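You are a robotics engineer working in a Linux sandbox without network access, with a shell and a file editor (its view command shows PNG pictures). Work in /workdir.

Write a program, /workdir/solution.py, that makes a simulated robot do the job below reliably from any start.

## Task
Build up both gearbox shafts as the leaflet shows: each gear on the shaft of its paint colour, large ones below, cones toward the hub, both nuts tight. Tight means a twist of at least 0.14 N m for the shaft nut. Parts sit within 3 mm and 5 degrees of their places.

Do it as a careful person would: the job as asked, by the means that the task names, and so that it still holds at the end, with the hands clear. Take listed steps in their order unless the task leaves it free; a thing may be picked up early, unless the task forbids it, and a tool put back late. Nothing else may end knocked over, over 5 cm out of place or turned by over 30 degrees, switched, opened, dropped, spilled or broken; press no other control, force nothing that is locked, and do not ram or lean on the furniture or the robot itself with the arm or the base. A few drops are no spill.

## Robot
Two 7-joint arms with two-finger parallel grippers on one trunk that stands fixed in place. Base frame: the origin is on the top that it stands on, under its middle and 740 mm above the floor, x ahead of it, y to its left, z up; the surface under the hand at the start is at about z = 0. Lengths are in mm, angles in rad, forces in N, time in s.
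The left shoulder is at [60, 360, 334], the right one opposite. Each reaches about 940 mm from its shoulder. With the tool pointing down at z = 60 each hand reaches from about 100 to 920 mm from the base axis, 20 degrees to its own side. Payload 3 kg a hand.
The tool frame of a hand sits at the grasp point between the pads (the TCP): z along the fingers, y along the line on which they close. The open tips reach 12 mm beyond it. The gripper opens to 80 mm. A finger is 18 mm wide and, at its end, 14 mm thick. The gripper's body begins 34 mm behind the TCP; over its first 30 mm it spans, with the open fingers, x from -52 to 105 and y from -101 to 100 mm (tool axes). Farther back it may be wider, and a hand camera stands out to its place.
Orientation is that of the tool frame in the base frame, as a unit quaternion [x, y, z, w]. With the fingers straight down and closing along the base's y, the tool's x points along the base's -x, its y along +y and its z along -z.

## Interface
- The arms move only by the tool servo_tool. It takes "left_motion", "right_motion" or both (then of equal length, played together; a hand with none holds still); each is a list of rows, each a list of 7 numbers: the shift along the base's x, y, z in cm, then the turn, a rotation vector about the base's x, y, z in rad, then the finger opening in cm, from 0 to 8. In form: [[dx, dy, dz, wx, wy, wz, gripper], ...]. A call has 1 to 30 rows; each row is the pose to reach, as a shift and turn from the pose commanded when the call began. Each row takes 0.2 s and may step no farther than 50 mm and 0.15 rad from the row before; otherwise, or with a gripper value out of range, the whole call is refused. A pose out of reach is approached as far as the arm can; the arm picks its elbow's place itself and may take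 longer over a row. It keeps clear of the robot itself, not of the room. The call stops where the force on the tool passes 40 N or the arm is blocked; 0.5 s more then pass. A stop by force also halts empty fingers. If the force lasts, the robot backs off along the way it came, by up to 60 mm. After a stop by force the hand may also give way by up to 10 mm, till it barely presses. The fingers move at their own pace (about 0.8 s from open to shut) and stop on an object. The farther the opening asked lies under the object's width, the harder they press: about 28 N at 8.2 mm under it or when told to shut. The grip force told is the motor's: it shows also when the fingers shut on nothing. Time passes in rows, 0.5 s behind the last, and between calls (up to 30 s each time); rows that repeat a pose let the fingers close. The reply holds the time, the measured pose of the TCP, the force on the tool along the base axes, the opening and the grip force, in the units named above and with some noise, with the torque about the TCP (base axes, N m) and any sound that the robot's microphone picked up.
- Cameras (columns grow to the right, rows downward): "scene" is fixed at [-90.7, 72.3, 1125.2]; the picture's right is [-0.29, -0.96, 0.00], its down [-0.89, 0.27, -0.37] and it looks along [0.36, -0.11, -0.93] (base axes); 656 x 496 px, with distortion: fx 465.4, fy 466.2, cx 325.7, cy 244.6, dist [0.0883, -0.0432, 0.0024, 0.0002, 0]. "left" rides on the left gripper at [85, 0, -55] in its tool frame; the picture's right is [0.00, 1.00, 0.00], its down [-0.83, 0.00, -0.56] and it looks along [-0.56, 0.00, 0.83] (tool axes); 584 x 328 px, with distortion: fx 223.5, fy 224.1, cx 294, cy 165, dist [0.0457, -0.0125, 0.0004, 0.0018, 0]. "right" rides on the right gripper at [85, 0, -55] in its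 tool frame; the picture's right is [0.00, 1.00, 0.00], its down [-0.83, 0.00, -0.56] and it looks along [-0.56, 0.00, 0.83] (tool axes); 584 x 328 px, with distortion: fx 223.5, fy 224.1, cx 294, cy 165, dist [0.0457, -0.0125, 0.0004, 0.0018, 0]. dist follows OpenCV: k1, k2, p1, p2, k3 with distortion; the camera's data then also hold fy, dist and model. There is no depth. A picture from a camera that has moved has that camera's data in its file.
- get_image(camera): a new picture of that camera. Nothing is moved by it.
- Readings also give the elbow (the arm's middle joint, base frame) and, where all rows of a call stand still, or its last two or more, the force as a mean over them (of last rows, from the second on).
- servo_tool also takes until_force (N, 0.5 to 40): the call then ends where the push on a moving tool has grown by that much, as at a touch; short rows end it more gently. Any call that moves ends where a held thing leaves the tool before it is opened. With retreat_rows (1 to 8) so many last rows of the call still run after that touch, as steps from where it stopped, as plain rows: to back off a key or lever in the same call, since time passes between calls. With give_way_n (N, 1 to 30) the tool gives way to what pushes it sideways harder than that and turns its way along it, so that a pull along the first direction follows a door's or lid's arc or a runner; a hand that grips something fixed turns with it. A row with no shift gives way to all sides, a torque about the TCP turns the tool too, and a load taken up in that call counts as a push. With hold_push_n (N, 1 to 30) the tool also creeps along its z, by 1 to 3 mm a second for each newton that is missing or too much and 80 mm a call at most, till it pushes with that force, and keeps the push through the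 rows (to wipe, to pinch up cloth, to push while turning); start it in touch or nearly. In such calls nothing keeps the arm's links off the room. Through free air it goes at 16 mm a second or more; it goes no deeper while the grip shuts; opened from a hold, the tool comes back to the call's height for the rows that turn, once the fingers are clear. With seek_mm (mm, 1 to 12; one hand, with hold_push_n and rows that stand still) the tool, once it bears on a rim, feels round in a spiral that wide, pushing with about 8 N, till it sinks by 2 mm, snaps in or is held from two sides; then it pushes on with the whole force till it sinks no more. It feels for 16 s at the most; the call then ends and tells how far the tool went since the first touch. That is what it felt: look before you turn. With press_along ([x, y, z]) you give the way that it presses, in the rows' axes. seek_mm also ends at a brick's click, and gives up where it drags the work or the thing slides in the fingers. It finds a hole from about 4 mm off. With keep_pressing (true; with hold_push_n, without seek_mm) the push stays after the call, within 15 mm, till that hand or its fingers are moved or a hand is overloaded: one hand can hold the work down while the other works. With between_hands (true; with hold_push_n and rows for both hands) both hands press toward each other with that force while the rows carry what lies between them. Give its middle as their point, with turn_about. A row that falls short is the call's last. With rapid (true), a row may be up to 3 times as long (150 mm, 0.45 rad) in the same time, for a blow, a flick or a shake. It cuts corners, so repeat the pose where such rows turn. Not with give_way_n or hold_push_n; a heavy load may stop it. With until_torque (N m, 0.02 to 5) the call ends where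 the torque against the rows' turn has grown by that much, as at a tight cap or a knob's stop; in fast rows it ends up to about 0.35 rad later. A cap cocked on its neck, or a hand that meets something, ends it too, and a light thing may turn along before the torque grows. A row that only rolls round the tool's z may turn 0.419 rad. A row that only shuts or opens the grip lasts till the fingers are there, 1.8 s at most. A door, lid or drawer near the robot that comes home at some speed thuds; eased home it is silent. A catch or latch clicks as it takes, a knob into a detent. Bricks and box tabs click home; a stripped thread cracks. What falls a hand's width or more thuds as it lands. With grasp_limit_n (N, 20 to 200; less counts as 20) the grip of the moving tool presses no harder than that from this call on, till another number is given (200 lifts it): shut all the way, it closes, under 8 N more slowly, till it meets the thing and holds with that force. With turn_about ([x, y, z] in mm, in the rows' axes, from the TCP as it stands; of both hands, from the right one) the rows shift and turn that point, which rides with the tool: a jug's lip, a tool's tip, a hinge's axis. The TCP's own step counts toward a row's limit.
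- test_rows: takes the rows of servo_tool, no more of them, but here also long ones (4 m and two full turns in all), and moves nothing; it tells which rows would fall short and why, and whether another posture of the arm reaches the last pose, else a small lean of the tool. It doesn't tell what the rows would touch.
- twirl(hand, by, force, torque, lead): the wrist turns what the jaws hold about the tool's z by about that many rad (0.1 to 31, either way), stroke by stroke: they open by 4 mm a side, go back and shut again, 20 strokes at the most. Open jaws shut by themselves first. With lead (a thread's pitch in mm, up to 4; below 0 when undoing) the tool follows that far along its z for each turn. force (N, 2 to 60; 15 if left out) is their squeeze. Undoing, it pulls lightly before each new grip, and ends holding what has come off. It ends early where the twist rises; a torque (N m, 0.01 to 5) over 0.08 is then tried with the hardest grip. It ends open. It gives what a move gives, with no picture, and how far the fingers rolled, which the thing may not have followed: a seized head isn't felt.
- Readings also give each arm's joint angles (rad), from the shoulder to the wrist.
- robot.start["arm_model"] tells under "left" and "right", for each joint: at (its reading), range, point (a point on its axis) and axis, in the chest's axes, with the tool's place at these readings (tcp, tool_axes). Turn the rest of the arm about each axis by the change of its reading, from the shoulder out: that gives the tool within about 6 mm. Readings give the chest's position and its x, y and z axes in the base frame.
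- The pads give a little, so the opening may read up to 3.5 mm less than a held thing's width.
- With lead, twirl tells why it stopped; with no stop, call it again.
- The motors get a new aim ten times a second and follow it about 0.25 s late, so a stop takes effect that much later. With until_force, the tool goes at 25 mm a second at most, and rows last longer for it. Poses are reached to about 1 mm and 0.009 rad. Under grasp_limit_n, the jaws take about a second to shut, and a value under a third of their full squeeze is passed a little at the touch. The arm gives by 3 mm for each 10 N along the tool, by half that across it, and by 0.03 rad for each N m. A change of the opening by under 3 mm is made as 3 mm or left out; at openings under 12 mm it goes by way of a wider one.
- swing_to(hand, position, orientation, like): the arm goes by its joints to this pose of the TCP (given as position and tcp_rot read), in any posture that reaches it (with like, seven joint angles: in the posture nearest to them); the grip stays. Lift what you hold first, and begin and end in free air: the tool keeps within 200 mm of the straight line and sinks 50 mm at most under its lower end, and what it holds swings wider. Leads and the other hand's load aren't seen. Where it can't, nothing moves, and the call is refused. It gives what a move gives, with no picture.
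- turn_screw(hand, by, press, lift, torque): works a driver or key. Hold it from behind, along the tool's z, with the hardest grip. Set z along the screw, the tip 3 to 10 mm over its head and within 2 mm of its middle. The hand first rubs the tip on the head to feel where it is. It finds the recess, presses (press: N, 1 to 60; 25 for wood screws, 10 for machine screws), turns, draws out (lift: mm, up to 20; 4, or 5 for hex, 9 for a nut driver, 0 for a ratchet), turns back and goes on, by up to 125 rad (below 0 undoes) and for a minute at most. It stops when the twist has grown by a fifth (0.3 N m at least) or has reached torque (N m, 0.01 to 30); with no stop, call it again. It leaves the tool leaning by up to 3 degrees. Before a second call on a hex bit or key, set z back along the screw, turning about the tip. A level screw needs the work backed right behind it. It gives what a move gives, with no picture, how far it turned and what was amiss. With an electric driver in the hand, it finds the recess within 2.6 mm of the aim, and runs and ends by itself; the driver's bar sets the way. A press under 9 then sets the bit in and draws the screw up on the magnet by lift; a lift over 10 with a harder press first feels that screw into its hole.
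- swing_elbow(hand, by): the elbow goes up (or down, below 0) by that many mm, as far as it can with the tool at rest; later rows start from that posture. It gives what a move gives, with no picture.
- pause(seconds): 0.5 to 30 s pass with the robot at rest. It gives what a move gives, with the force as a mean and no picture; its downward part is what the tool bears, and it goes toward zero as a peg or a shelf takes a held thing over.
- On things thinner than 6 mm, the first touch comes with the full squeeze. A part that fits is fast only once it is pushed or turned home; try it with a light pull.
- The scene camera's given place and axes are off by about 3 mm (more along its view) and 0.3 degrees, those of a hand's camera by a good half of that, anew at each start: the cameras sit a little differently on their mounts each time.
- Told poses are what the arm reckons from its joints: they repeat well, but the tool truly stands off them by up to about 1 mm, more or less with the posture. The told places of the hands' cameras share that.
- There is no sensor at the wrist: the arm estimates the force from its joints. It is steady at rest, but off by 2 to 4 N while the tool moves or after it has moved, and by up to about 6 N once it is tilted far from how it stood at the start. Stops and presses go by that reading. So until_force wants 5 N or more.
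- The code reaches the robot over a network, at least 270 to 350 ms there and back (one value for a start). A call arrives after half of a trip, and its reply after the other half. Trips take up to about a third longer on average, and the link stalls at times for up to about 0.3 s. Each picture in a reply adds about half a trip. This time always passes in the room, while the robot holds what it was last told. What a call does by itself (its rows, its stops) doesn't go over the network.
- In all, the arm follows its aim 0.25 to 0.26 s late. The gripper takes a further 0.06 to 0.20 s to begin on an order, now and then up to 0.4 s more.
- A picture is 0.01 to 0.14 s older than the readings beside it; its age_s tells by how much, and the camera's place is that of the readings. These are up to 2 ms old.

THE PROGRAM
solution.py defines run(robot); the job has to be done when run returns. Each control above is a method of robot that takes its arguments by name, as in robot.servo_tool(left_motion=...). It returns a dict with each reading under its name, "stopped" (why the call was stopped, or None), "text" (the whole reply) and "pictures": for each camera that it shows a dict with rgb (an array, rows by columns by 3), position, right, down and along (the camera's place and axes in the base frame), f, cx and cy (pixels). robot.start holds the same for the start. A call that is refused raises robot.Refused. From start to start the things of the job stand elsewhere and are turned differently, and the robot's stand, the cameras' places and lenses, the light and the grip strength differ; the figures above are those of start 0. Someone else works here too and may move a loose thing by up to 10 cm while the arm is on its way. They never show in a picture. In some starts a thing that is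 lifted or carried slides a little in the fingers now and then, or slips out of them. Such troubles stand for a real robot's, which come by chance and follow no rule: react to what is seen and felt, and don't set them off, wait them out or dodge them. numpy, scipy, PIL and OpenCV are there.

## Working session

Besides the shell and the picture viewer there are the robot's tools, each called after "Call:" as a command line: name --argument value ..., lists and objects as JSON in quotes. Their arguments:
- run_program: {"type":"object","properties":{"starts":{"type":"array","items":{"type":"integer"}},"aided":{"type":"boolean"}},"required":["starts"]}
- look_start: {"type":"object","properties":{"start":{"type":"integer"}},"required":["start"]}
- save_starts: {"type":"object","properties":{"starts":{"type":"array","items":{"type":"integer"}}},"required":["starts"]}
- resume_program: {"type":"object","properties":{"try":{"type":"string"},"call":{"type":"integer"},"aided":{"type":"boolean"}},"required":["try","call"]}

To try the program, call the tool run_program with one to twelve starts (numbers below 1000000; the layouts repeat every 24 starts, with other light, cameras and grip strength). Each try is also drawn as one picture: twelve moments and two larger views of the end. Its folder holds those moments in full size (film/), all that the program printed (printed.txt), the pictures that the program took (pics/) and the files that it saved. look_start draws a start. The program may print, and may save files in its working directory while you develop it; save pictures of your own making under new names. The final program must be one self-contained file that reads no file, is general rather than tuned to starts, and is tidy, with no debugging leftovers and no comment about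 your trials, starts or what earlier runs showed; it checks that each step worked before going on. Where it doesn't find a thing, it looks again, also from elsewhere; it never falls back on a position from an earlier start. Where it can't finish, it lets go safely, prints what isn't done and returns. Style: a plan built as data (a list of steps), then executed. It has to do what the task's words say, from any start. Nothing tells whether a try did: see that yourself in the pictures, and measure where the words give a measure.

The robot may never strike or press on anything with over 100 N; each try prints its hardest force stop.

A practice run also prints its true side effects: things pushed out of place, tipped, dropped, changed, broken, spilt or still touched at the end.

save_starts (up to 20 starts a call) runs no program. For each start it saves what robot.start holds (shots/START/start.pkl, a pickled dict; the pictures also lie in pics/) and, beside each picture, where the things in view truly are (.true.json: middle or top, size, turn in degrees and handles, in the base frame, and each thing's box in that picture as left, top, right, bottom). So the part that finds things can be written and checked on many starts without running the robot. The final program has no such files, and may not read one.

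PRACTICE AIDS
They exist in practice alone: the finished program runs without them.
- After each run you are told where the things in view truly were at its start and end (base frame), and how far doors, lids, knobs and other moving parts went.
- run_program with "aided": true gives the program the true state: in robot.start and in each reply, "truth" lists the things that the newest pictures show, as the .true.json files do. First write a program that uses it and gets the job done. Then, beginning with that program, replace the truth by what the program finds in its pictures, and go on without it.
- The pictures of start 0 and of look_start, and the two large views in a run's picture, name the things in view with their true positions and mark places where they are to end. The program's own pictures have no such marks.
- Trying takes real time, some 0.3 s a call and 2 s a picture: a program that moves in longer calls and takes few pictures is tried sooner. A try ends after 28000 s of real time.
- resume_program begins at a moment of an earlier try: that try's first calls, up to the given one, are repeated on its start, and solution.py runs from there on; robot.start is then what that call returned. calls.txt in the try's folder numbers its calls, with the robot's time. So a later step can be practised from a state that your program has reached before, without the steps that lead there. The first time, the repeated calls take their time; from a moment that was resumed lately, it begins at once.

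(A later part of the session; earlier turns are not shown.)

```bash
cd /workdir; cat src/50_view.py src/60_find.py
```

```text
# ---------------------------------------------------------------- pictures

class View:
    """A picture with its camera. A mount is a correction (shift, turn) in the camera's axes."""

    def __init__(self, picture, mount=None, tool=None):
        self.picture = picture
        self.rgb = picture["rgb"].astype(np.float32)
        self.told = Rotation.from_matrix(np.array([picture[a] for a in ("right", "down", "along")]).T).as_matrix()
        self.set_mount(np.zeros(6) if mount is None else mount)
        tones = np.sqrt(self.rgb)
        self.gradients = [gaussian_filter(tones, (0.8, 0.8, 0), order) for order in ((0, 1, 0), (1, 0, 0))]
        self.free = np.ones(self.rgb.shape[:2], np.uint8)
        if tool is not None:
            self.mask_fingers(*tool)

    def set_mount(self, mount):
        self.centre = np.array(self.picture["position"], float) + self.told @ mount[:3]
        self.axes = self.told @ turn(mount[3:])

    def mask_fingers(self, position, axes, opening, holding=False):
        """Leaves out what the fingers hide; of a thing between them, only their near halves hide any."""
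        inside = 0 if holding else -2
        for side in (-1, 1):
            corners = np.array([(x, side * (opening / 2 + y), z) for x in (4 if holding else -12, 12)
                                for y, z in ((inside, 14), (17, 14), (inside, -14), (5, -45), (36, -45))])
            outline = cv2.convexHull(self.project(position + corners @ axes.T).astype(np.int32))
            cv2.fillConvexPoly(self.free, outline, 0)

    def project(self, points):
        lens = self.picture
        local = (points - self.centre) @ self.axes
        flat = np.clip(local[..., :2] / np.maximum(local[..., 2:], 1e-3), -1.5, 1.5)
        x, y = flat[..., 0], flat[..., 1]
        k1, k2, p1, p2, k3 = lens.get("dist", np.zeros(5))
        r2 = x * x + y * y
        gain = 1 + r2 * (k1 + r2 * (k2 + r2 * k3))
        u = x * gain + 2 * p1 * x * y + p2 * (r2 + 2 * x * x)
        v = y * gain + 2 * p2 * x * y + p1 * (r2 + 2 * y * y)
        return np.stack([u * lens["f"] + lens["cx"], v * lens.get("fy", lens["f"]) + lens["cy"]], -1)

    @staticmethod
    def sample(image, pixels):
        if not len(pixels):
            return np.zeros(pixels.shape[:-1] + image.shape[2:], np.float32)
        flat = pixels.reshape(len(pixels), -1, 2).astype(np.float32)
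        values = cv2.remap(image, flat, None, cv2.INTER_LINEAR, borderMode=cv2.BORDER_CONSTANT)
        return values.reshape(pixels.shape[:-1] + image.shape[2:])

    def shows(self, pixels):
        return self.sample(self.free.astype(np.float32), pixels) > 0.99

    def slope(self, pixels, normals):
        """How fast the colour changes along the normals."""
        across, down = (self.sample(gradient, pixels) for gradient in self.gradients)
        return np.linalg.norm(across * normals[..., :1] + down * normals[..., 1:], axis=-1)


def cast(solids, origins, rays):
    """For each drum: how far the rays go until they meet it (inf if never), and if that is on a face."""
    inner, outer, low, high = np.float32(solids.T).reshape(4, -1, *[1] * (rays.ndim - 1))
    (x, y, z), (u, v, w) = np.float32(np.moveaxis(origins, -1, 0)), np.float32(np.moveaxis(rays, -1, 0)) + 1e-6
    flat = u * u + v * v
    nearest = -(x * u + y * v) / flat
    aside = (x * v - y * u) ** 2 / flat
    hole, body = (np.sqrt(np.maximum(radius ** 2 - aside, 0) / flat) for radius in (inner, outer))
    first, last = np.minimum((low - z) / w, (high - z) / w), np.maximum((low - z) / w, (high - z) / w)
    entry = np.maximum(np.maximum(first, nearest - body), 0)
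    entry = np.where((entry > nearest - hole) & (entry < nearest + hole), nearest + hole, entry)
    return np.where(entry < np.minimum(last, nearest + body), entry, np.inf), entry == first


@dataclass
class Sighting:
    """A thing as it may stand in a picture; screens are drums round its axis that hide some of it."""
    view: View
    kind: Kind
    place: np.ndarray
    axes: np.ndarray = field(default_factory=lambda: np.eye(3))
    screens: list = ()

    def project(self, points):
        return self.view.project(self.place + points @ self.axes.T)

    def outline(self):
        """Points on the edges that can be seen (in the thing's own axes), their pixels and normals."""
        eye = (self.view.centre - self.place) @ self.axes
        points, along = [], []
        for radius, height in self.kind.rims:
            angle = np.linspace(0, 2 * np.pi, 48, endpoint=False)
            points.append(np.column_stack([radius * np.cos(angle), radius * np.sin(angle), np.full(48, height)]))
            along.append(np.cross(UP, points[-1]) / radius)
        for radius, low, high in self.kind.walls:
            graze = np.arccos(min(1, radius / np.hypot(*eye[:2])))
            for angle in np.arctan2(eye[1], eye[0]) + np.array([-graze, graze]):
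                foot = radius * np.array([np.cos(angle), np.sin(angle), 0])
                points.append(np.linspace(foot + low * UP, foot + high * UP, int((high - low) / 2.5) + 2))
                along.append(np.tile(UP, (len(points[-1]), 1)))
        points, along = np.vstack(points), np.vstack(along)
        solids = np.vstack([self.kind.solids + [0.7, -0.7, 0.7, -0.7], *self.screens])
        seen = np.isinf(cast(solids, points, eye - points)[0]).all(0) & self.view.shows(self.project(points))
        pixels = self.project(points[seen])
        tangents = unit(self.project(points[seen] + 0.1 * along[seen]) - pixels)
        return points[seen], pixels, tangents[:, ::-1] * [1, -1]

    def edges(self, search):
        """Where the picture has those edges, within search pixels of where they should be."""
        points, pixels, normals = self.outline()
        offsets = np.arange(-search - 0.25, search + 0.3, 0.25)
        strip = pixels[:, None] + offsets[:, None] * normals[:, None]
        slope = self.view.slope(strip, normals[:, None])
        peak = (slope[:, 1:-1] > slope[:, :-2]) & (slope[:, 1:-1] >= slope[:, 2:])
        rating = peak * slope[:, 1:-1] * np.exp(-0.5 * (offsets[1:-1] / search) ** 2)
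        best, row = rating.argmax(1) + 1, np.arange(len(points))
        near = np.abs(offsets - offsets[best, None]) <= 1
        mass = near * np.maximum(slope - 0.7 * slope[row, best, None], 0) + 1e-9
        offset = (mass * offsets).sum(1) / mass.sum(1)
        found = self.view.shows(strip).all(1) & (rating.max(1) > 0.15)
        return Edges(points, pixels + offset[:, None] * normals, normals, found * np.minimum(slope[row, best], 1))


@dataclass
class Edges:
    points: np.ndarray
    pixels: np.ndarray
    normals: np.ndarray
    weights: np.ndarray

    def misses(self, sighting):
        return ((sighting.project(self.points) - self.pixels) * self.normals).sum(1)


def settle(sightings, edges, start, guess, spread, slack):
    """The unknowns that lay the outlines on the edges, and the share of edges that are then met.

    sightings(unknowns) lists a Sighting for each Edges; spread tells how far off guess may be.
    """
    weights = np.hstack([found.weights for found in edges])

    def misses(values):
        return np.hstack([found.misses(sighting) for found, sighting in zip(edges, sightings(values))])

    def residuals(values):
        miss = misses(values)
        return np.hstack([weights * np.sign(miss) * np.sqrt(np.log1p((miss / slack) ** 2)), (values - guess) / spread])

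    values = least_squares(residuals, start, x_scale=spread, max_nfev=12).x
    return values, ((np.abs(misses(values)) < 0.8) & (weights > 0)).sum() / max(len(weights), 30)


def fit_edges(sighting, trials, guess, spread):
    """Fits the unknowns of sighting(unknowns) to its picture, beginning with the best of the trials."""
    usual = sighting(guess)
    points, _, normals = usual.outline()
    if len(points) < 20:
        return np.array(guess), 0.0
    pixels = np.array([sighting(trial).project(points) for trial in trials])
    values = trials[np.minimum(usual.view.slope(pixels, normals), 0.8).sum(1).argmax()]
    for search in (2.5, 1.75, 1.5):
        values, share = settle(lambda v: [sighting(v)], [sighting(values).edges(search)],
                               values, guess, spread, search / 3)
    return values, share


def lattice(*steps):
    return np.stack(np.meshgrid(*steps, indexing="ij"), -1).reshape(-1, len(steps))


def locate(view, kind, place, reach):
    """Where a thing stands upright within reach of a place, and the share of its edges that are met."""
    steps = np.arange(-reach, reach + 0.1, 0.75)
    shift, share = fit_edges(lambda v: Sighting(view, kind, place + [*v, 0]),
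                             lattice(steps, steps), np.zeros(2), np.full(2, reach))
    return place + [*shift, 0], share


def calibrate(views, shafts):
    """A camera's mount and the shafts' places, from pictures of them as (view, colour)."""
    edges = []
    for view, colour in views:
        place, _ = locate(view, SHAFTS[colour], shafts[colour].place, 9)
        edges.append(Sighting(view, SHAFTS[colour], place).edges(1.5))

    def places(values):
        return {colour: shafts[colour].place + [*shift, values[6]]
                for colour, shift in zip(shafts, values[7:].reshape(2, 2))}

    def sightings(values):
        for view, _ in views:
            view.set_mount(values[:6])
        return [Sighting(view, SHAFTS[colour], places(values)[colour]) for view, colour in views]

    guess, spread = np.zeros(11), np.array([2, 2, 2, 0.004, 0.004, 0.004, 0.5, 5, 5, 5, 5])
    values, _ = settle(sightings, edges, guess, guess, spread, 3)
    for search in (2.5, 1.5, 1.5):
        edges = [sighting.edges(search) for sighting in sightings(values)]
        values, share = settle(sightings, edges, values, guess, spread, search / 3)
    return values[:6], places(values), share

# ---------------------------------------------------------------- finding things

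CELL = 2.0
BENCH_MIDDLE = np.array([330.0, 0.0])
BENCH_X, BENCH_Y = np.arange(-20, 740, CELL), np.arange(-760, 760, CELL)


def traits(shares):
    """Lightness, redness and yellowness of colours given as shares of the bench top's."""
    red, green, blue = np.moveaxis(shares, -1, 0)
    light = (red + green + blue) / 3
    return np.stack([np.minimum(light, 1.3) - 1, 3 * (red - green) / (light + 0.4),
                     2 * ((red + green) / 2 - blue) / (light + 0.4)], -1).astype(np.float32)


def bench_colour(colours, seen, points):
    """The colour that the bare bench top has at each cell."""
    coarse, seen, points = colours[::4, ::4], seen[::4, ::4], points[::4, ::4]
    far = np.linalg.norm(points[..., :2] - BENCH_MIDDLE, axis=-1)
    sample = coarse[seen & (far <= np.quantile(far[seen], 0.4))]
    low, high = np.quantile(sample.sum(1), [0.4, 0.75])
    bench = usual = np.median(sample[(sample.sum(1) >= low) & (sample.sum(1) <= high)], 0)
    for slack in (0.35, 0.25, 0.15):
        light, red, yellow = np.moveaxis(traits(coarse / bench), -1, 0)
        bare = (seen & (np.abs(light) < slack) & (np.hypot(red, yellow) < 0.15)).astype(np.float32)[..., None]
        bench = ((cv2.GaussianBlur(coarse * bare, (0, 0), 4) + 1e-3 * usual)
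                 / (cv2.GaussianBlur(bare, (0, 0), 4)[..., None] + 1e-3))
    return cv2.resize(bench, colours.shape[1::-1])


def grid(xs, ys):
    return np.stack([*np.meshgrid(xs, ys, indexing="ij"), np.zeros((len(xs), len(ys)))], -1)


def blur(image, width):
    return cv2.GaussianBlur(image, (0, 0), width / CELL)


def contrasts(looks, seen):
    """The traits with most of the broad shading taken out."""
    looks[..., 0] -= 0.85 * blur(looks[..., 0] * seen, 9) / (blur(seen, 9) + 1e-3)
    return looks * seen[..., None] * np.float32([2, 1, 1])


def template(kind, axes, eye):
    """How a thing that lies so on the bench at the origin looks from eye, laid flat, and where."""
    lift = kind.height / 2 * abs(axes[2, 2]) + kind.radius * np.hypot(*axes[2, :2])
    place = lift * UP - kind.height / 2 * axes[:, 2]
    slant = np.linalg.norm(eye[:2]) / max(eye[2] - 2 * lift, 40)
    half = int(min(kind.radius + 14 + 2 * lift * slant, 100) / CELL)
    points = grid(*[np.arange(-half, half + 1) * CELL] * 2)
    depth, face = cast(kind.solids, (eye - place) @ axes, (points - eye) @ axes)
    drum, met = depth.argmin(0), np.isfinite(depth.min(0))
    paints = np.array([MATERIALS[name] for *_, name in kind.drums])
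    out = np.linalg.norm(points, axis=-1)
    shade = 1 - 0.4 * np.exp(np.minimum(kind.radius - out, 0) / (3 + 1.2 * lift))
    shade[out < kind.bore * abs(axes[2, 2])] = 1 / (1 + 2.5 * (kind.height / max(kind.bore, 1)) ** 2)
    wall = ~np.take_along_axis(face, drum[None], 0)[0]
    colours = np.where(met[..., None], paints[drum, wall.astype(int)], shade[..., None])
    pixel = np.linalg.norm(eye) / 224
    looks = traits(blur(colours.astype(np.float32), 0.6 + 0.9 * pixel))
    looks[..., 1:] = blur(looks[..., 1:], 1.4 * pixel)
    area = cv2.dilate(np.float32(met | (out < kind.bore)), np.ones((3, 3)), iterations=3)
    return contrasts(looks, np.ones_like(area)) * area[..., None], area


class Flat:
    """A picture laid flat on the bench, without what the convex blocks hide."""

    def __init__(self, view, blocks=()):
        self.eye, points = view.centre, grid(BENCH_X, BENCH_Y)
        pixels = view.project(points)
        seen = (view.shows(pixels) & (unit(self.eye - points)[..., 2] > 0.5)).astype(np.uint8)
        for corners in blocks:
            stretch = self.eye[2] / np.maximum(self.eye[2] - corners[:, 2:], 20)
            cells = ((self.eye + (corners - self.eye) * stretch)[:, :2] - points[0, 0, :2]) / CELL
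            cv2.fillConvexPoly(seen, cv2.convexHull(cells[:, ::-1].astype(np.int32)), 0)
        self.seen = seen.astype(np.float32)
        colours = view.sample(view.rgb, pixels)
        looks = traits(colours / bench_colour(colours, seen > 0, points))
        self.white = (looks[..., 0] > 0.15) * self.seen
        self.bare = (np.abs(looks) < [0.25, 0.15, 0.15]).all(-1) * self.seen
        odd = np.minimum(np.linalg.norm(looks, axis=-1), 0.6) * self.seen
        self.busy = blur(odd, 10) - blur(odd, 40) / (blur(self.seen, 40) + 1e-3) > 0.08
        looks = contrasts(looks, self.seen)
        self.layers = np.pad(np.dstack([looks, (looks ** 2).sum(-1), self.seen]), ((50, 50), (50, 50), (0, 0)))

    def match(self, kind, axes, where):
        """How well the thing fits (0 to 1) in each cell of where, and how much that counts."""
        fit, weight = np.zeros_like(self.seen), cv2.erode(self.seen, np.ones((15, 15)))
        size = int(self.eye[2] / 7 / CELL)
        for i, j in np.unique(np.argwhere(where & (self.seen > 0)) // size, axis=0) * size:
            tile = np.s_[i:i + size, j:j + size]
            middle = np.array([BENCH_X[tile[0]].mean(), BENCH_Y[tile[1]].mean(), 0])
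            looks, area = template(kind, axes, self.eye - middle)
            own, half, (rows, columns) = (looks ** 2).sum(-1), len(area) // 2, fit[tile].shape
            window = self.layers[i + 50 - half:i + 50 + half + rows, j + 50 - half:j + 50 + half + columns]
            shared = cv2.matchTemplate(window[..., :3].copy(), looks, cv2.TM_CCORR)
            there = cv2.matchTemplate(window[..., 3].copy(), area, cv2.TM_CCORR)
            shown = cv2.matchTemplate(window[..., 4].copy(), own, cv2.TM_CCORR)
            fit[tile] = 2 * shared / (there + shown + 1)
            weight[tile] = np.clip(2.5 * shown / own.sum() - 1.5, 0, 1)
        return cv2.dilate(fit, np.ones((3, 3))), weight


def average(values, weights):
    return sum(v * w for v, w in zip(values, weights)) / (sum(weights) + 0.02)


def busy_cells(flats):
    busy = average([flat.busy for flat in flats], [flat.seen for flat in flats]) > 0.4
    return cv2.erode(busy.astype(np.uint8), np.ones((7, 7))) > 0


def best_places(flats, kind, axes, where, count):
    """The places where a thing fits best in all pictures together, each as (fit, place)."""
    fits = average(*zip(*(flat.match(kind, axes, where) for flat in flats))) * where
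    fits, places = blur(fits, 2), []
    for _ in range(count):
        i, j = np.unravel_index(fits.argmax(), fits.shape)
        places.append((float(fits[i, j]), np.array([BENCH_X[i], BENCH_Y[j], 0.0])))
        cv2.circle(fits, (int(j), int(i)), int(1.5 * kind.radius / CELL), 0, -1)
    return places


def find_bench(flats):
    """The cells of the bench top, without its rim."""
    bare = average([flat.bare for flat in flats], [flat.seen for flat in flats]) > 0.6
    _, labels, sizes, _ = cv2.connectedComponentsWithStats(cv2.erode(bare.astype(np.uint8), np.ones((5, 5))))
    cells = np.argwhere(labels == 1 + sizes[1:, cv2.CC_STAT_AREA].argmax())
    bench = cv2.fillConvexPoly(np.zeros(bare.shape, np.uint8), cv2.convexHull(cells[:, ::-1]), 1)
    return cv2.erode(bench, np.ones((7, 7))) > 0


def find_leaflet(flats):
    """The middle of the leaflet's lower edge and its turn, or None."""
    white = average([flat.white for flat in flats], [flat.seen for flat in flats])
    cells = grid(*[np.arange(-270, 271, CELL)] * 2)
    best, leaflet = 0.4, None
    for yaw in np.arange(-0.5, 0.5, 0.02):
        x, y, _ = np.moveaxis(np.abs(cells @ turn([0, 0, yaw]) - [6, 0, 0]) * [1, 1, 0], -1, 0)
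        ahead = np.abs((cells @ turn([0, 0, yaw]))[..., 0] + 10) < 8
        margin, beside = (x < 6) & (y < LEAFLET_WIDTH / 2), (x < 6) & (y > LEAFLET_WIDTH / 2) & (y < 260)
        kernel = (margin * 1.0 - beside - 0.75 * (ahead & (y < 260))) / margin.sum()
        fits = cv2.filter2D(np.float32(white), -1, kernel, borderType=cv2.BORDER_CONSTANT)
        fits[BENCH_X < 250] = 0
        i, j = np.unravel_index(fits.argmax(), fits.shape)
        if fits[i, j] > best:
            best, leaflet = fits[i, j], np.array([BENCH_X[i], BENCH_Y[j], yaw])
    return leaflet


def find_shafts(flats, where):
    """Both shafts by their painted feet, or none."""
    where = where & (cv2.dilate(busy_cells(flats).astype(np.uint8), np.ones((15, 15))) > 0)
    yellow, blue = (best_places(flats, SHAFTS[colour], np.eye(3), where, 3) for colour in ("yellow", "blue"))
    pairs = [(a + b, first, second) for a, first in yellow for b, second in blue
             if min(a, b) > 0.45 and abs(np.linalg.norm(first - second) - SHAFT_SPACING) < 12]
    if not pairs:
        return {}
    _, first, second = max(pairs, key=lambda pair: pair[0])
    return {"yellow": Shaft("yellow", first), "blue": Shaft("blue", second)}


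def find_parts(flats, where, wanted, least=0.55):
    """Loose parts, the surest first; wanted tells how many of each kind there are."""
    where = where & busy_cells(flats)
    sightings = [(fit, Part(kind, place)) for kind, count in wanted.items() if count
                 for fit, place in best_places(flats, kind, np.eye(3), where, count + 3)]
    parts = []
    for fit, part in sorted(sightings, key=lambda sighting: -sighting[0]):
        free = all(np.linalg.norm(part.place - known.place) > 0.7 * (part.kind.radius + known.kind.radius)
                   for known in parts)
        if fit > least and free and sum(known.kind is part.kind for known in parts) < wanted[part.kind]:
            part.fit = fit
            parts.append(part)
    return parts
```

```bash
cd /workdir; cat src/70_job.py src/80_plan.py dev/wrap.py dev/L.py dev/mk.sh
```

```text
# ---------------------------------------------------------------- the job

# Survey poses: bearing from the arm's foot (degrees, outward), distance and tilt (degrees).
SURVEY = [(45, 330, 35), (8, 490, 25), (-5, 300, 40), (-30, 490, 25), (-60, 330, 35)]
SECOND_LOOK = [(65, 360, 30), (28, 470, 20), (20, 290, 42), (-12, 440, 15), (-42, 400, 20), (-78, 340, 30)]
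SURVEY_HEIGHT = 350.0
YAWS = np.radians(np.arange(0, 360, 15))
FINGER_TIP = np.array([0.0, 0.0, 12.0])
LOWEST_OVER_SHAFT = SHAFT_TOP - 31      # any lower, and the palm meets the shaft
CLEAR_OF_SHAFT = SHAFT_TOP + 30


@dataclass
class Hold:
    """A part in a hand: its foot and its axes in the tool frame."""
    hand: str
    kind: Kind
    foot: np.ndarray
    axes: np.ndarray

    def tool_pose(self, foot, yaw):
        """The pose of the tool that stands the part upright with its foot at a place."""
        axes = turn([0, 0, yaw]) @ self.axes.T
        return foot - axes @ self.foot, axes

    def shape(self):
        """Spheres in the tool frame that fill the part."""
        thickness = min(self.kind.height, self.kind.radius) / 2
        centres = prism(np.zeros(3), self.kind.radius - thickness, thickness, self.kind.height - thickness)
        return np.column_stack([self.foot + centres @ self.axes.T, np.full(len(centres), 1.3 * thickness)])


class Job:
    def __init__(self, robot):
        self.room = Room()
        self.mover = Mover(robot, self.room)
        self.mounts = {hand: None for hand in HANDS}
        self.bench = None

    def look(self, hand):
        picture = self.mover.call("get_image", camera=hand)["pictures"][hand]
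        return View(picture, self.mounts[hand], (*self.mover.pose(hand), self.mover.width(hand)))

    def flats(self, views):
        return [Flat(view, self.room.blocks()) for view in views]

    def still_loose(self):
        fitted = [kind for shaft in self.room.shafts.values() for kind, _ in shaft.stack]
        return {kind: kind.count - fitted.count(kind) for kind in KINDS}

    # ---- finding out where things are

    def overlook(self, hand, bearing, distance, tilt):
        arm = self.mover.arms[hand]
        yaw = arm.side * np.radians(bearing)
        position = arm.foot + [distance * np.cos(yaw), distance * np.sin(yaw), SURVEY_HEIGHT]
        posture = self.mover.posture_for(hand, position, tool_axes(yaw, np.radians(tilt)), arm.seed(position, yaw))
        return [self.look(hand)] if self.mover.swing(hand, posture) else []

    def tour(self, poses):
        """Pictures of the whole bench from both hands."""
        hands = sorted(HANDS, key=lambda hand: -abs(self.mover.pose(hand)[0][1]))
        views = [view for hand in hands for view in self.overlook(hand, *poses[0])]
        for hand in hands:
            views += [view for pose in poses[1:] for view in self.overlook(hand, *pose)]
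            self.mover.park(hand)
        return views

    def survey(self):
        """Finds the leaflet, the shafts and the loose parts."""
        views = []
        for poses in (SURVEY, SECOND_LOOK):
            views += self.tour(poses)
            if not self.room.shafts:
                flats = self.flats(views)
                self.bench, self.room.leaflet = find_bench(flats), find_leaflet(flats)
                self.room.shafts = find_shafts(self.flats(views), self.bench)
            self.room.loose = find_parts(self.flats(views), self.bench, self.still_loose())
            if self.room.shafts and len(self.room.loose) == sum(self.still_loose().values()):
                return
        if not self.room.shafts:
            raise Trouble("the shafts are not to be seen")

    def measure_shafts(self, hand):
        """Looks at both shafts from all sides, which also tells how the camera sits on its mount."""
        arm, views = self.mover.arms[hand], []
        self.mover.park(other(hand))
        for shaft in sorted(self.room.shafts.values(), key=lambda shaft: -arm.side * shaft.place[1]):
            for twist, height in ((1.4, 165), (0.0, 165), (-1.4, 165), (-2.8, 165), (0.0, 230)):
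                position, yaw = shaft.place + height * UP, arm.bearing(shaft.place) + arm.side * twist
                posture = self.mover.posture_for(hand, position, tool_axes(yaw), arm.seed(position, yaw))
                if self.mover.margin(hand, posture[None])[0] > 0 and self.mover.swing(hand, posture):
                    views.append((self.look(hand), shaft.colour))
        mount, places, share = calibrate(views, self.room.shafts)
        if share < 0.55 or len(views) < 6:
            raise Trouble(f"the {hand} camera does not show the shafts clearly")
        self.mounts[hand] = mount
        for colour, shaft in self.room.shafts.items():
            shaft.measured[hand] = places[colour]
            shaft.place = places[colour] * [1, 1, 0]

    def notice(self, view, centre):
        """Brings the parts round a place up to date with a picture; returns those that it shows."""
        near = np.linalg.norm(grid(BENCH_X, BENCH_Y) - centre, axis=-1) < 170
        seen = find_parts(self.flats([view]), self.bench & near, self.still_loose())
        pairs = [(np.linalg.norm(new.place - part.place), new, part)
                 for new in seen for part in self.room.loose if new.kind is part.kind]
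        shown = []
        for distance, new, part in sorted(pairs, key=lambda pair: pair[0]):
            if new in seen and part not in shown and distance < 130:
                place, share = locate(view, new.kind, new.place, 4.5)
                seen.remove(new)
                if share > 0.4:
                    part.place = place
                    shown.append(part)
        return shown

    # ---- picking up

    def grips(self, part):
        poses = []
        for tilt in np.radians([0, -12, 15, -22]):
            tip = part.place + (part.kind.tip_height + 9 * abs(np.sin(tilt))) * UP
            for yaw in YAWS:
                axes = tool_axes(yaw, tilt)
                poses.append((tip - axes @ FINGER_TIP, axes, -50 * axes[:, 2], 30 * abs(tilt)))
        ways = [way for hand in HANDS for way in self.mover.ways(hand, poses, part.kind.grip_width + 16, part)]
        for way in ways:
            way.merit -= 0.01 * np.linalg.norm(part.place - self.mover.arms[way.hand].foot)
        return ways

    def search(self, hand, part):
        """Looks for a part that is not where it was: from higher up, then all over the bench."""
        arm = self.mover.arms[hand]
        bearing, distance = np.degrees(arm.side * arm.bearing(part.place)), np.linalg.norm(part.place - arm.foot)
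        for view in self.overlook(hand, bearing, np.clip(distance + 60, 300, 500), 30):
            if part in self.notice(view, part.place):
                return
        self.survey()

    def pick(self, kind, shaft):
        """Takes the part of a kind that lies nearest to the shaft."""
        mover, opening = self.mover, kind.grip_width + 16
        for _ in range(6):
            parts = [part for part in self.room.loose if part.kind is kind]
            if not parts:
                self.survey()
                if not any(part.kind is kind for part in self.room.loose):
                    raise Trouble(f"no {kind.name} is to be seen")
                continue
            part = min(parts, key=lambda part: np.linalg.norm(part.place - shaft.place))
            way, expected = mover.begin(self.grips(part), opening), part.place
            hand, above = way.hand, mover.aim[way.hand]
            if part not in self.notice(self.look(hand), part.place):
                self.search(hand, part)
                continue
            position = way.position + part.place - expected
            posture = mover.posture_for(hand, position, way.axes, mover.posture(hand))
            if np.linalg.norm(part.place - expected) > 8 or mover.margin(hand, posture[None], opening, part)[0] < -4:
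                continue
            if mover.glide(hand, position, way.axes, until_force=15):
                mover.glide(hand, opening=0)
                if abs(mover.width(hand) - kind.grip_width) < 4:
                    return self.lift(hand, part, above)
                mover.glide(hand, opening=opening)
            mover.glide(hand, *above)
        raise Trouble(f"the {kind.name} could not be gripped")

    def lift(self, hand, part, above):
        position, axes = self.mover.pose(hand)
        foot = (part.place - position) @ axes * [1, 0, 1]
        hold = Hold(hand, part.kind, foot, axes.T @ np.column_stack([np.cross(axes[:, 1], UP), axes[:, 1], UP]))
        self.room.loose.remove(part)
        self.mover.load[hand] = hold.shape()
        self.mover.glide(hand, *above)
        self.check_hold(hold)
        return hold

    def check_hold(self, hold):
        if self.mover.width(hold.hand) < hold.kind.grip_width - 8:
            raise Trouble(f"the {hold.kind.name} has slipped out of the fingers")

    # ---- fitting

    def gauge(self, hold):
        """Measures how the part sits in the fingers now."""
        view, (position, axes) = self.look(hold.hand), self.mover.pose(hold.hand)
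        pivot = (hold.kind.tip_height + hold.kind.height) / 2 * UP

        def moved(values):
            tipped = hold.axes @ turn([values[3], values[4], 0])
            return Hold(hold.hand, hold.kind, hold.foot + hold.axes @ (values[:3] + pivot) - tipped @ pivot, tipped)

        def sighting(values):
            now = moved(values)
            return Sighting(view, hold.kind, position + axes @ now.foot, axes @ now.axes)

        trials = lattice(np.arange(-3, 3.1), [0], np.arange(-12, 3.1, 0.75), [0], np.arange(-0.3, 0.31, 0.075))
        values, share = fit_edges(sighting, trials, np.zeros(5), np.array([1.0, 0.3, 2.0, 0.005, 0.03]))
        self.check_hold(hold)
        if share < 0.4:
            raise Trouble(f"the {hold.kind.name} is askew in the fingers")
        return moved(values)

    def thread(self, hold, shaft, seat):
        """Carries a part over the shaft and lowers it as far as the hand can go."""
        mover, hand = self.mover, hold.hand
        place, bearing = shaft.measured[hand], mover.arms[hand].bearing(shaft.place)
        over = place + (SHAFT_TOP + 20) * UP
        poses = [(*hold.tool_pose(over, bearing + twist), 0 * UP, 8 * abs(twist)) for twist in np.arange(-1.5, 1.6, 0.25)]
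        way = mover.begin(mover.ways(hand, poses, None, shaft))
        yaw = np.arctan2(-way.axes[0, 1], way.axes[1, 1])
        hold = self.gauge(hold)
        position, axes = hold.tool_pose(place + (SHAFT_TOP + 5) * UP, yaw)
        mover.glide(hand, position, axes)
        over_foot = position[2] - SHAFT_TOP - 5 - place[2]
        lowest = max(RELEASE.get(hold.kind, 0), seat + 2, LOWEST_OVER_SHAFT - over_foot)
        mover.glide(hand, hold.tool_pose(place + lowest * UP, yaw)[0], until_force=6 if hold.kind is NUT else 12)
        self.check_hold(hold)
        foot = mover.pose(hand)[0][2] - over_foot - place[2]
        if foot > SHAFT_TOP - 4:
            raise Trouble(f"the {hold.kind.name} does not go over the shaft")
        return hold

    def let_go(self, hold, shaft):
        mover, hand = self.mover, hold.hand
        mover.glide(hand, opening=hold.kind.grip_width + 16)
        mover.load[hand] = None
        mover.glide(hand, mover.aim[hand][0] * [1, 1, 0] + CLEAR_OF_SHAFT * UP)

    def height_on_shaft(self, hand, kind, shaft, seat):
        """The foot's height and the lean of a part on a shaft, and the share of its edges that are met."""
        view, place = self.look(hand), shaft.measured[hand]

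        def sighting(values):
            screens = [(0, 11.5, -values[2], SHAFT_TOP - 17 - values[2]), (0, 8.5, 0, SHAFT_TOP - values[2])]
            return Sighting(view, kind, place + values[:3], turn([*values[3:], 0]), screens)

        trials = lattice([0], [0], np.arange(seat - 4, SHAFT_TOP, 1.0), [0], [0])
        values, share = fit_edges(sighting, trials, np.array([0, 0, seat, 0, 0]), np.array([0.5, 0.5, 30, 0.03, 0.03]))
        return values[2], np.hypot(*values[3:]), share

    def press(self, shaft, seat, top):
        """Pushes what is on a shaft home, with the finger tips on both sides of the shaft."""
        mover, edge, opening = self.mover, np.array([-9.0, 0.0, 12.0]), 30
        ways = []
        for hand in HANDS:
            tools = [tool_axes(yaw, np.radians(60)) for yaw in YAWS]
            poses = [(shaft.measured[hand] + top * UP - axes @ edge, axes, (SHAFT_TOP + 25 - top) * UP,
                      0.02 * np.linalg.norm(shaft.place - mover.pose(hand)[0])) for axes in tools]
            ways += mover.ways(hand, poses, opening, shaft)
        way = mover.begin(ways, opening)
        hand, above = way.hand, way.position + (SHAFT_TOP + 25 - top) * UP
        mover.glide(hand, above, way.axes)
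        mover.glide(hand, way.position + 5 * UP, pace=5)
        for depth in (3, 6, 8, 10):
            if mover.reading["stopped"] or mover.reading[f"{hand}_ft_force"][2] > 30:
                break
            mover.glide(hand, way.position - depth * UP, pace=2, rest=2)
        mover.glide(hand, above)
        return hand

    def tighten(self, hold):
        mover, hand = self.mover, hold.hand
        for _ in range(5):
            mover.call("twirl", hand=hand, by=15, force=15, torque=0.25, lead=1.5)
            mover.aim[hand], mover.asked[hand] = mover.pose(hand), mover.width(hand)
            if mover.reading["stopped"]:
                break

    def fit(self, kind, colour, seat):
        shaft = self.room.shafts[colour]
        hold = self.thread(self.pick(kind, shaft), shaft, seat)
        hand = hold.hand
        if kind is NUT:
            self.tighten(hold)
        self.let_go(hold, shaft)
        if kind is BEARING:
            shaft.stack.append((kind, SHAFT_TOP - 20))
            hand = self.press(shaft, seat, seat + kind.height)
            shaft.stack.pop()
        height, lean, share = self.height_on_shaft(hand, kind, shaft, seat)
        shaft.stack.append((kind, seat))


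RELEASE = {BEARING: 122.0, RING: 0.0}

# ---------------------------------------------------------------- the plan

COLOURS = ("yellow", "blue")
PLAN = [("survey the bench", Job.survey, ())]
PLAN += [(f"measure the shafts with the {hand} hand", Job.measure_shafts, (hand,)) for hand in HANDS]
for seat, kinds in ((40, [BEARING] * 2), (54, LARGE.values()), (73, [RING] * 2), (77, [HUB] * 2),
                    (95, [RING] * 2), (95, SMALL.values()), (123, [NUT] * 2)):
    PLAN += [(f"fit a {kind.name} on the {colour} shaft", Job.fit, (kind, colour, seat)) for kind, colour in zip(kinds, COLOURS)]


def run(robot):
    job = Job(robot)
    for name, action, arguments in PLAN:

        action(job, *arguments)
    for hand in HANDS:
        job.mover.park(hand)

# ======== dev instrumentation
import pickle,time,traceback
np.set_printoptions(precision=2,suppress=True,linewidth=170)
_log=open('log.txt','w'); _D={'n':0,'truth':None,'job':None}
def _p(*a): __builtins__['print'](*a,file=_log,flush=True) if isinstance(__builtins__,dict) else __builtins__.print(*a,file=_log,flush=True)
_call=Mover.call
def _c(self,control,**k):
    h=k.get('hand') or k.get('camera') or ('left' if 'left_motion' in k else 'right')
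    try: r=_call(self,control,**k)
    except Trouble as e: _p('      !!',control,h,str(e)[:200]); _D['n']+=0; raise
    _D['n']+=1
    if control=='get_image':
        p=dict(r['pictures'][h]); p['truth']=r.get('truth'); p['reading']={a:b for a,b in self.reading.items() if a not in('pictures','truth')}; p['hand']=h
        p['mount']=_D['job'].mounts.get(h); p['png']=cv2.imencode('.png',p.pop('rgb'))[1]; pickle.dump(p,open(f"p{_D['n']:03d}.pkl",'wb')); _D['truth']=r.get('truth')
    if control=='get_image': _p(f"    {_D['n']:3d} pic",(p['position']-self.pose(h)[0])@self.pose(h)[1])
    elif h in HANDS:
        _p(f"    {_D['n']:3d} {r['t']:6.1f} {control[:6]} {h[0]}",self.pose(h)[0].round(1),np.array(r[h+'_ft_force']),r[h+'_grip_width'],*([r[h+'_wrist_torque'],r.get('fingers rolled')] if control in('twirl','pause') or 'until_torque' in k else []),(r['stopped'] or '')[:110],r.get('sound') or '')
    return r
Mover.call=_c
def _near(place,d=40):
    T=[t for t in (_D['truth'] or []) if np.linalg.norm(np.array(t['centre'][:2])-place[:2])<d]
    return [(t['name'][-9:],t['centre'],t['tilt'],t['foot_top_z']) for t in sorted(T,key=lambda t:-t['centre'][2])[:2]]
_fe=fit_edges
def fit_edges(s,trials,guess,spread):
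    v,share=_fe(s,trials,guess,spread); k=s(v)
    if len(v)>2: _p('   fit',k.kind.name,v,round(share,2),k.place,_near(k.place))
    elif 'shaft' not in k.kind.name or 'nut' in k.kind.name: _p('   loc',k.kind.name,round(share,2),k.place,_near(k.place,10))
    return v,share
_cal=calibrate
def calibrate(v,s):
    m,pl,share=_cal(v,s); _p('   cal',len(v),m[:3],m[3:]*1000,*pl.values(),round(share,2)); return m,pl,share
_fp=find_parts
def find_parts(flats,*a,**k):
    r=_fp(flats,*a,**k); _p('   found',len(r),[(p.kind.name[-9:],int(p.place[0]),int(p.place[1]),round(p.fit,2)) for p in r]); return r
_bg=Mover.begin
def _b(self,ways,opening=None):
    w=_bg(self,ways,opening); _p('   way',len(ways),w.hand,round(w.merit),'yaw',round(np.degrees(np.arctan2(-w.axes[0,1],w.axes[1,1]))),'tilt',round(np.degrees(np.arccos(-w.axes[2,2]))),w.start,self.posture(w.hand)-w.start if abs(self.posture(w.hand)-w.start).max()>0.1 else ''); return w
Mover.begin=_b
_ji=Job.__init__
def _j(self,robot): _ji(self,robot); _D['job']=self
Job.__init__=_j
_ti=Trouble.__init__
def _t(self,*a): _ti(self,*a); _p('   TROUBLE',*a)
Trouble.__init__=_t
def _step(name,action):
    def f(job,*a):
        _p('##',name,'call',_D['n'],round(time.process_time())); pickle.dump({'room':[(s.colour,s.place,[(k.name,z) for k,z in s.stack],s.measured) for s in job.room.shafts.values()],'leaflet':job.room.leaflet,'loose':[(p.kind.name,p.place) for p in job.room.loose],'mounts':job.mounts,'bench':None if job.bench is None else np.packbits(job.bench)},open(f"s{_D['n']:03d}.pkl",'wb'))
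        return action(job,*a)
    return f
PLAN=[(n,_step(n,a),x) for n,a,x in PLAN]
_run=run
def run(robot):
    try: _run(robot)
    except Exception: _p(traceback.format_exc()); print(traceback.format_exc()[-300:])
import sys,os; sys.path.insert(0,'/workdir/dev')
from cam import *
import json,time
for f in sorted(glob.glob('/workdir/src/*.py')): exec(compile(open(f).read(),f,'exec'))
np.set_printoptions(precision=2,suppress=True,linewidth=170)
TN={'ball bearing':BEARING,'brass synchro ring':RING,'synchro hub':HUB,'shaft nut':NUT,**{f'large {c} marked gear':LARGE[c] for c in LARGE},**{f'small {c} marked gear':SMALL[c] for c in SMALL}}
def LV(path,hand=None):
    p=pickle.load(open(path,'rb')); tool=None
    if hand and 'reading' in p:
        r=p['reading']; tool=(np.array(r[hand+'_position']),Rotation.from_quat(r[hand+'_tcp_rot']).as_matrix(),r[hand+'_grip_width'])
    return View(p,tool=tool)
def survey_views(run): return [LV(f,f.split('_')[-2]) for f in sorted(glob.glob(f'{run}/survey_*_*.pkl'))]
def truth_of(vs):
    T={}
    for v in vs:
        for t in v.picture['truth']:
            T[t['name'],tuple(np.round(t['centre'][:2],-1))]=t
    return list(T.values())
from types import SimpleNamespace as NS
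def draw(s,half=45,size=450,zc=None,text=''):
    v=s.view; pts,px,_=s.outline(); c=s.place+(s.kind.height/2 if zc is None else zc)*s.axes[:,2]
    u=v.project(c); d=np.linalg.norm(c-v.centre); h=half/d*v.picture['f']*1.1; k=-size/2/h
    M=np.array([[k,0,size/2-k*u[0]],[0,k,size/2-k*u[1]]])
    im=gam(cv2.warpAffine((v.rgb*(0.6+0.4*v.free[:,:,None])).astype(np.uint8)[:,:,::-1].copy(),M,(size,size),flags=cv2.INTER_CUBIC),0.7)
    for q in px: cv2.circle(im,tuple(np.round((M@[*q,1])*8).astype(int).tolist()),10,(255,0,255),-1,cv2.LINE_AA,3)
    cv2.putText(im,text,(4,16),0,0.5,(0,255,255),1)
    return im
def PV(run,n):
    p=pickle.load(open(f'{run}/p{n:03d}.pkl','rb')); p['rgb']=cv2.imdecode(p['png'],-1); r=p['reading']; h=p['hand']
    tool=(np.array(r[h+'_position']),Rotation.from_quat(r[h+'_tcp_rot']).as_matrix(),r[h+'_grip_width'])
    v=View(p,p['mount'],(*tool,r[h+'_finger_force']>10)); v.tool=tool; v.hand=h; return v
def pics(run): return sorted(int(f[-7:-4]) for f in glob.glob(f'{run}/p[0-9][0-9][0-9].pkl'))
def held(v):
    p,R,w=v.tool
    if w>79: return None
    for t in v.picture['truth'] or []:
        if t['name'] in TN and np.linalg.norm(p-t['centre'])<25 and abs(TN[t['name']].grip_width-w)<4: return t
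cd /workdir; cat src/*.py dev/wrap.py "$@" > solution.py; python -m py_compile solution.py
```

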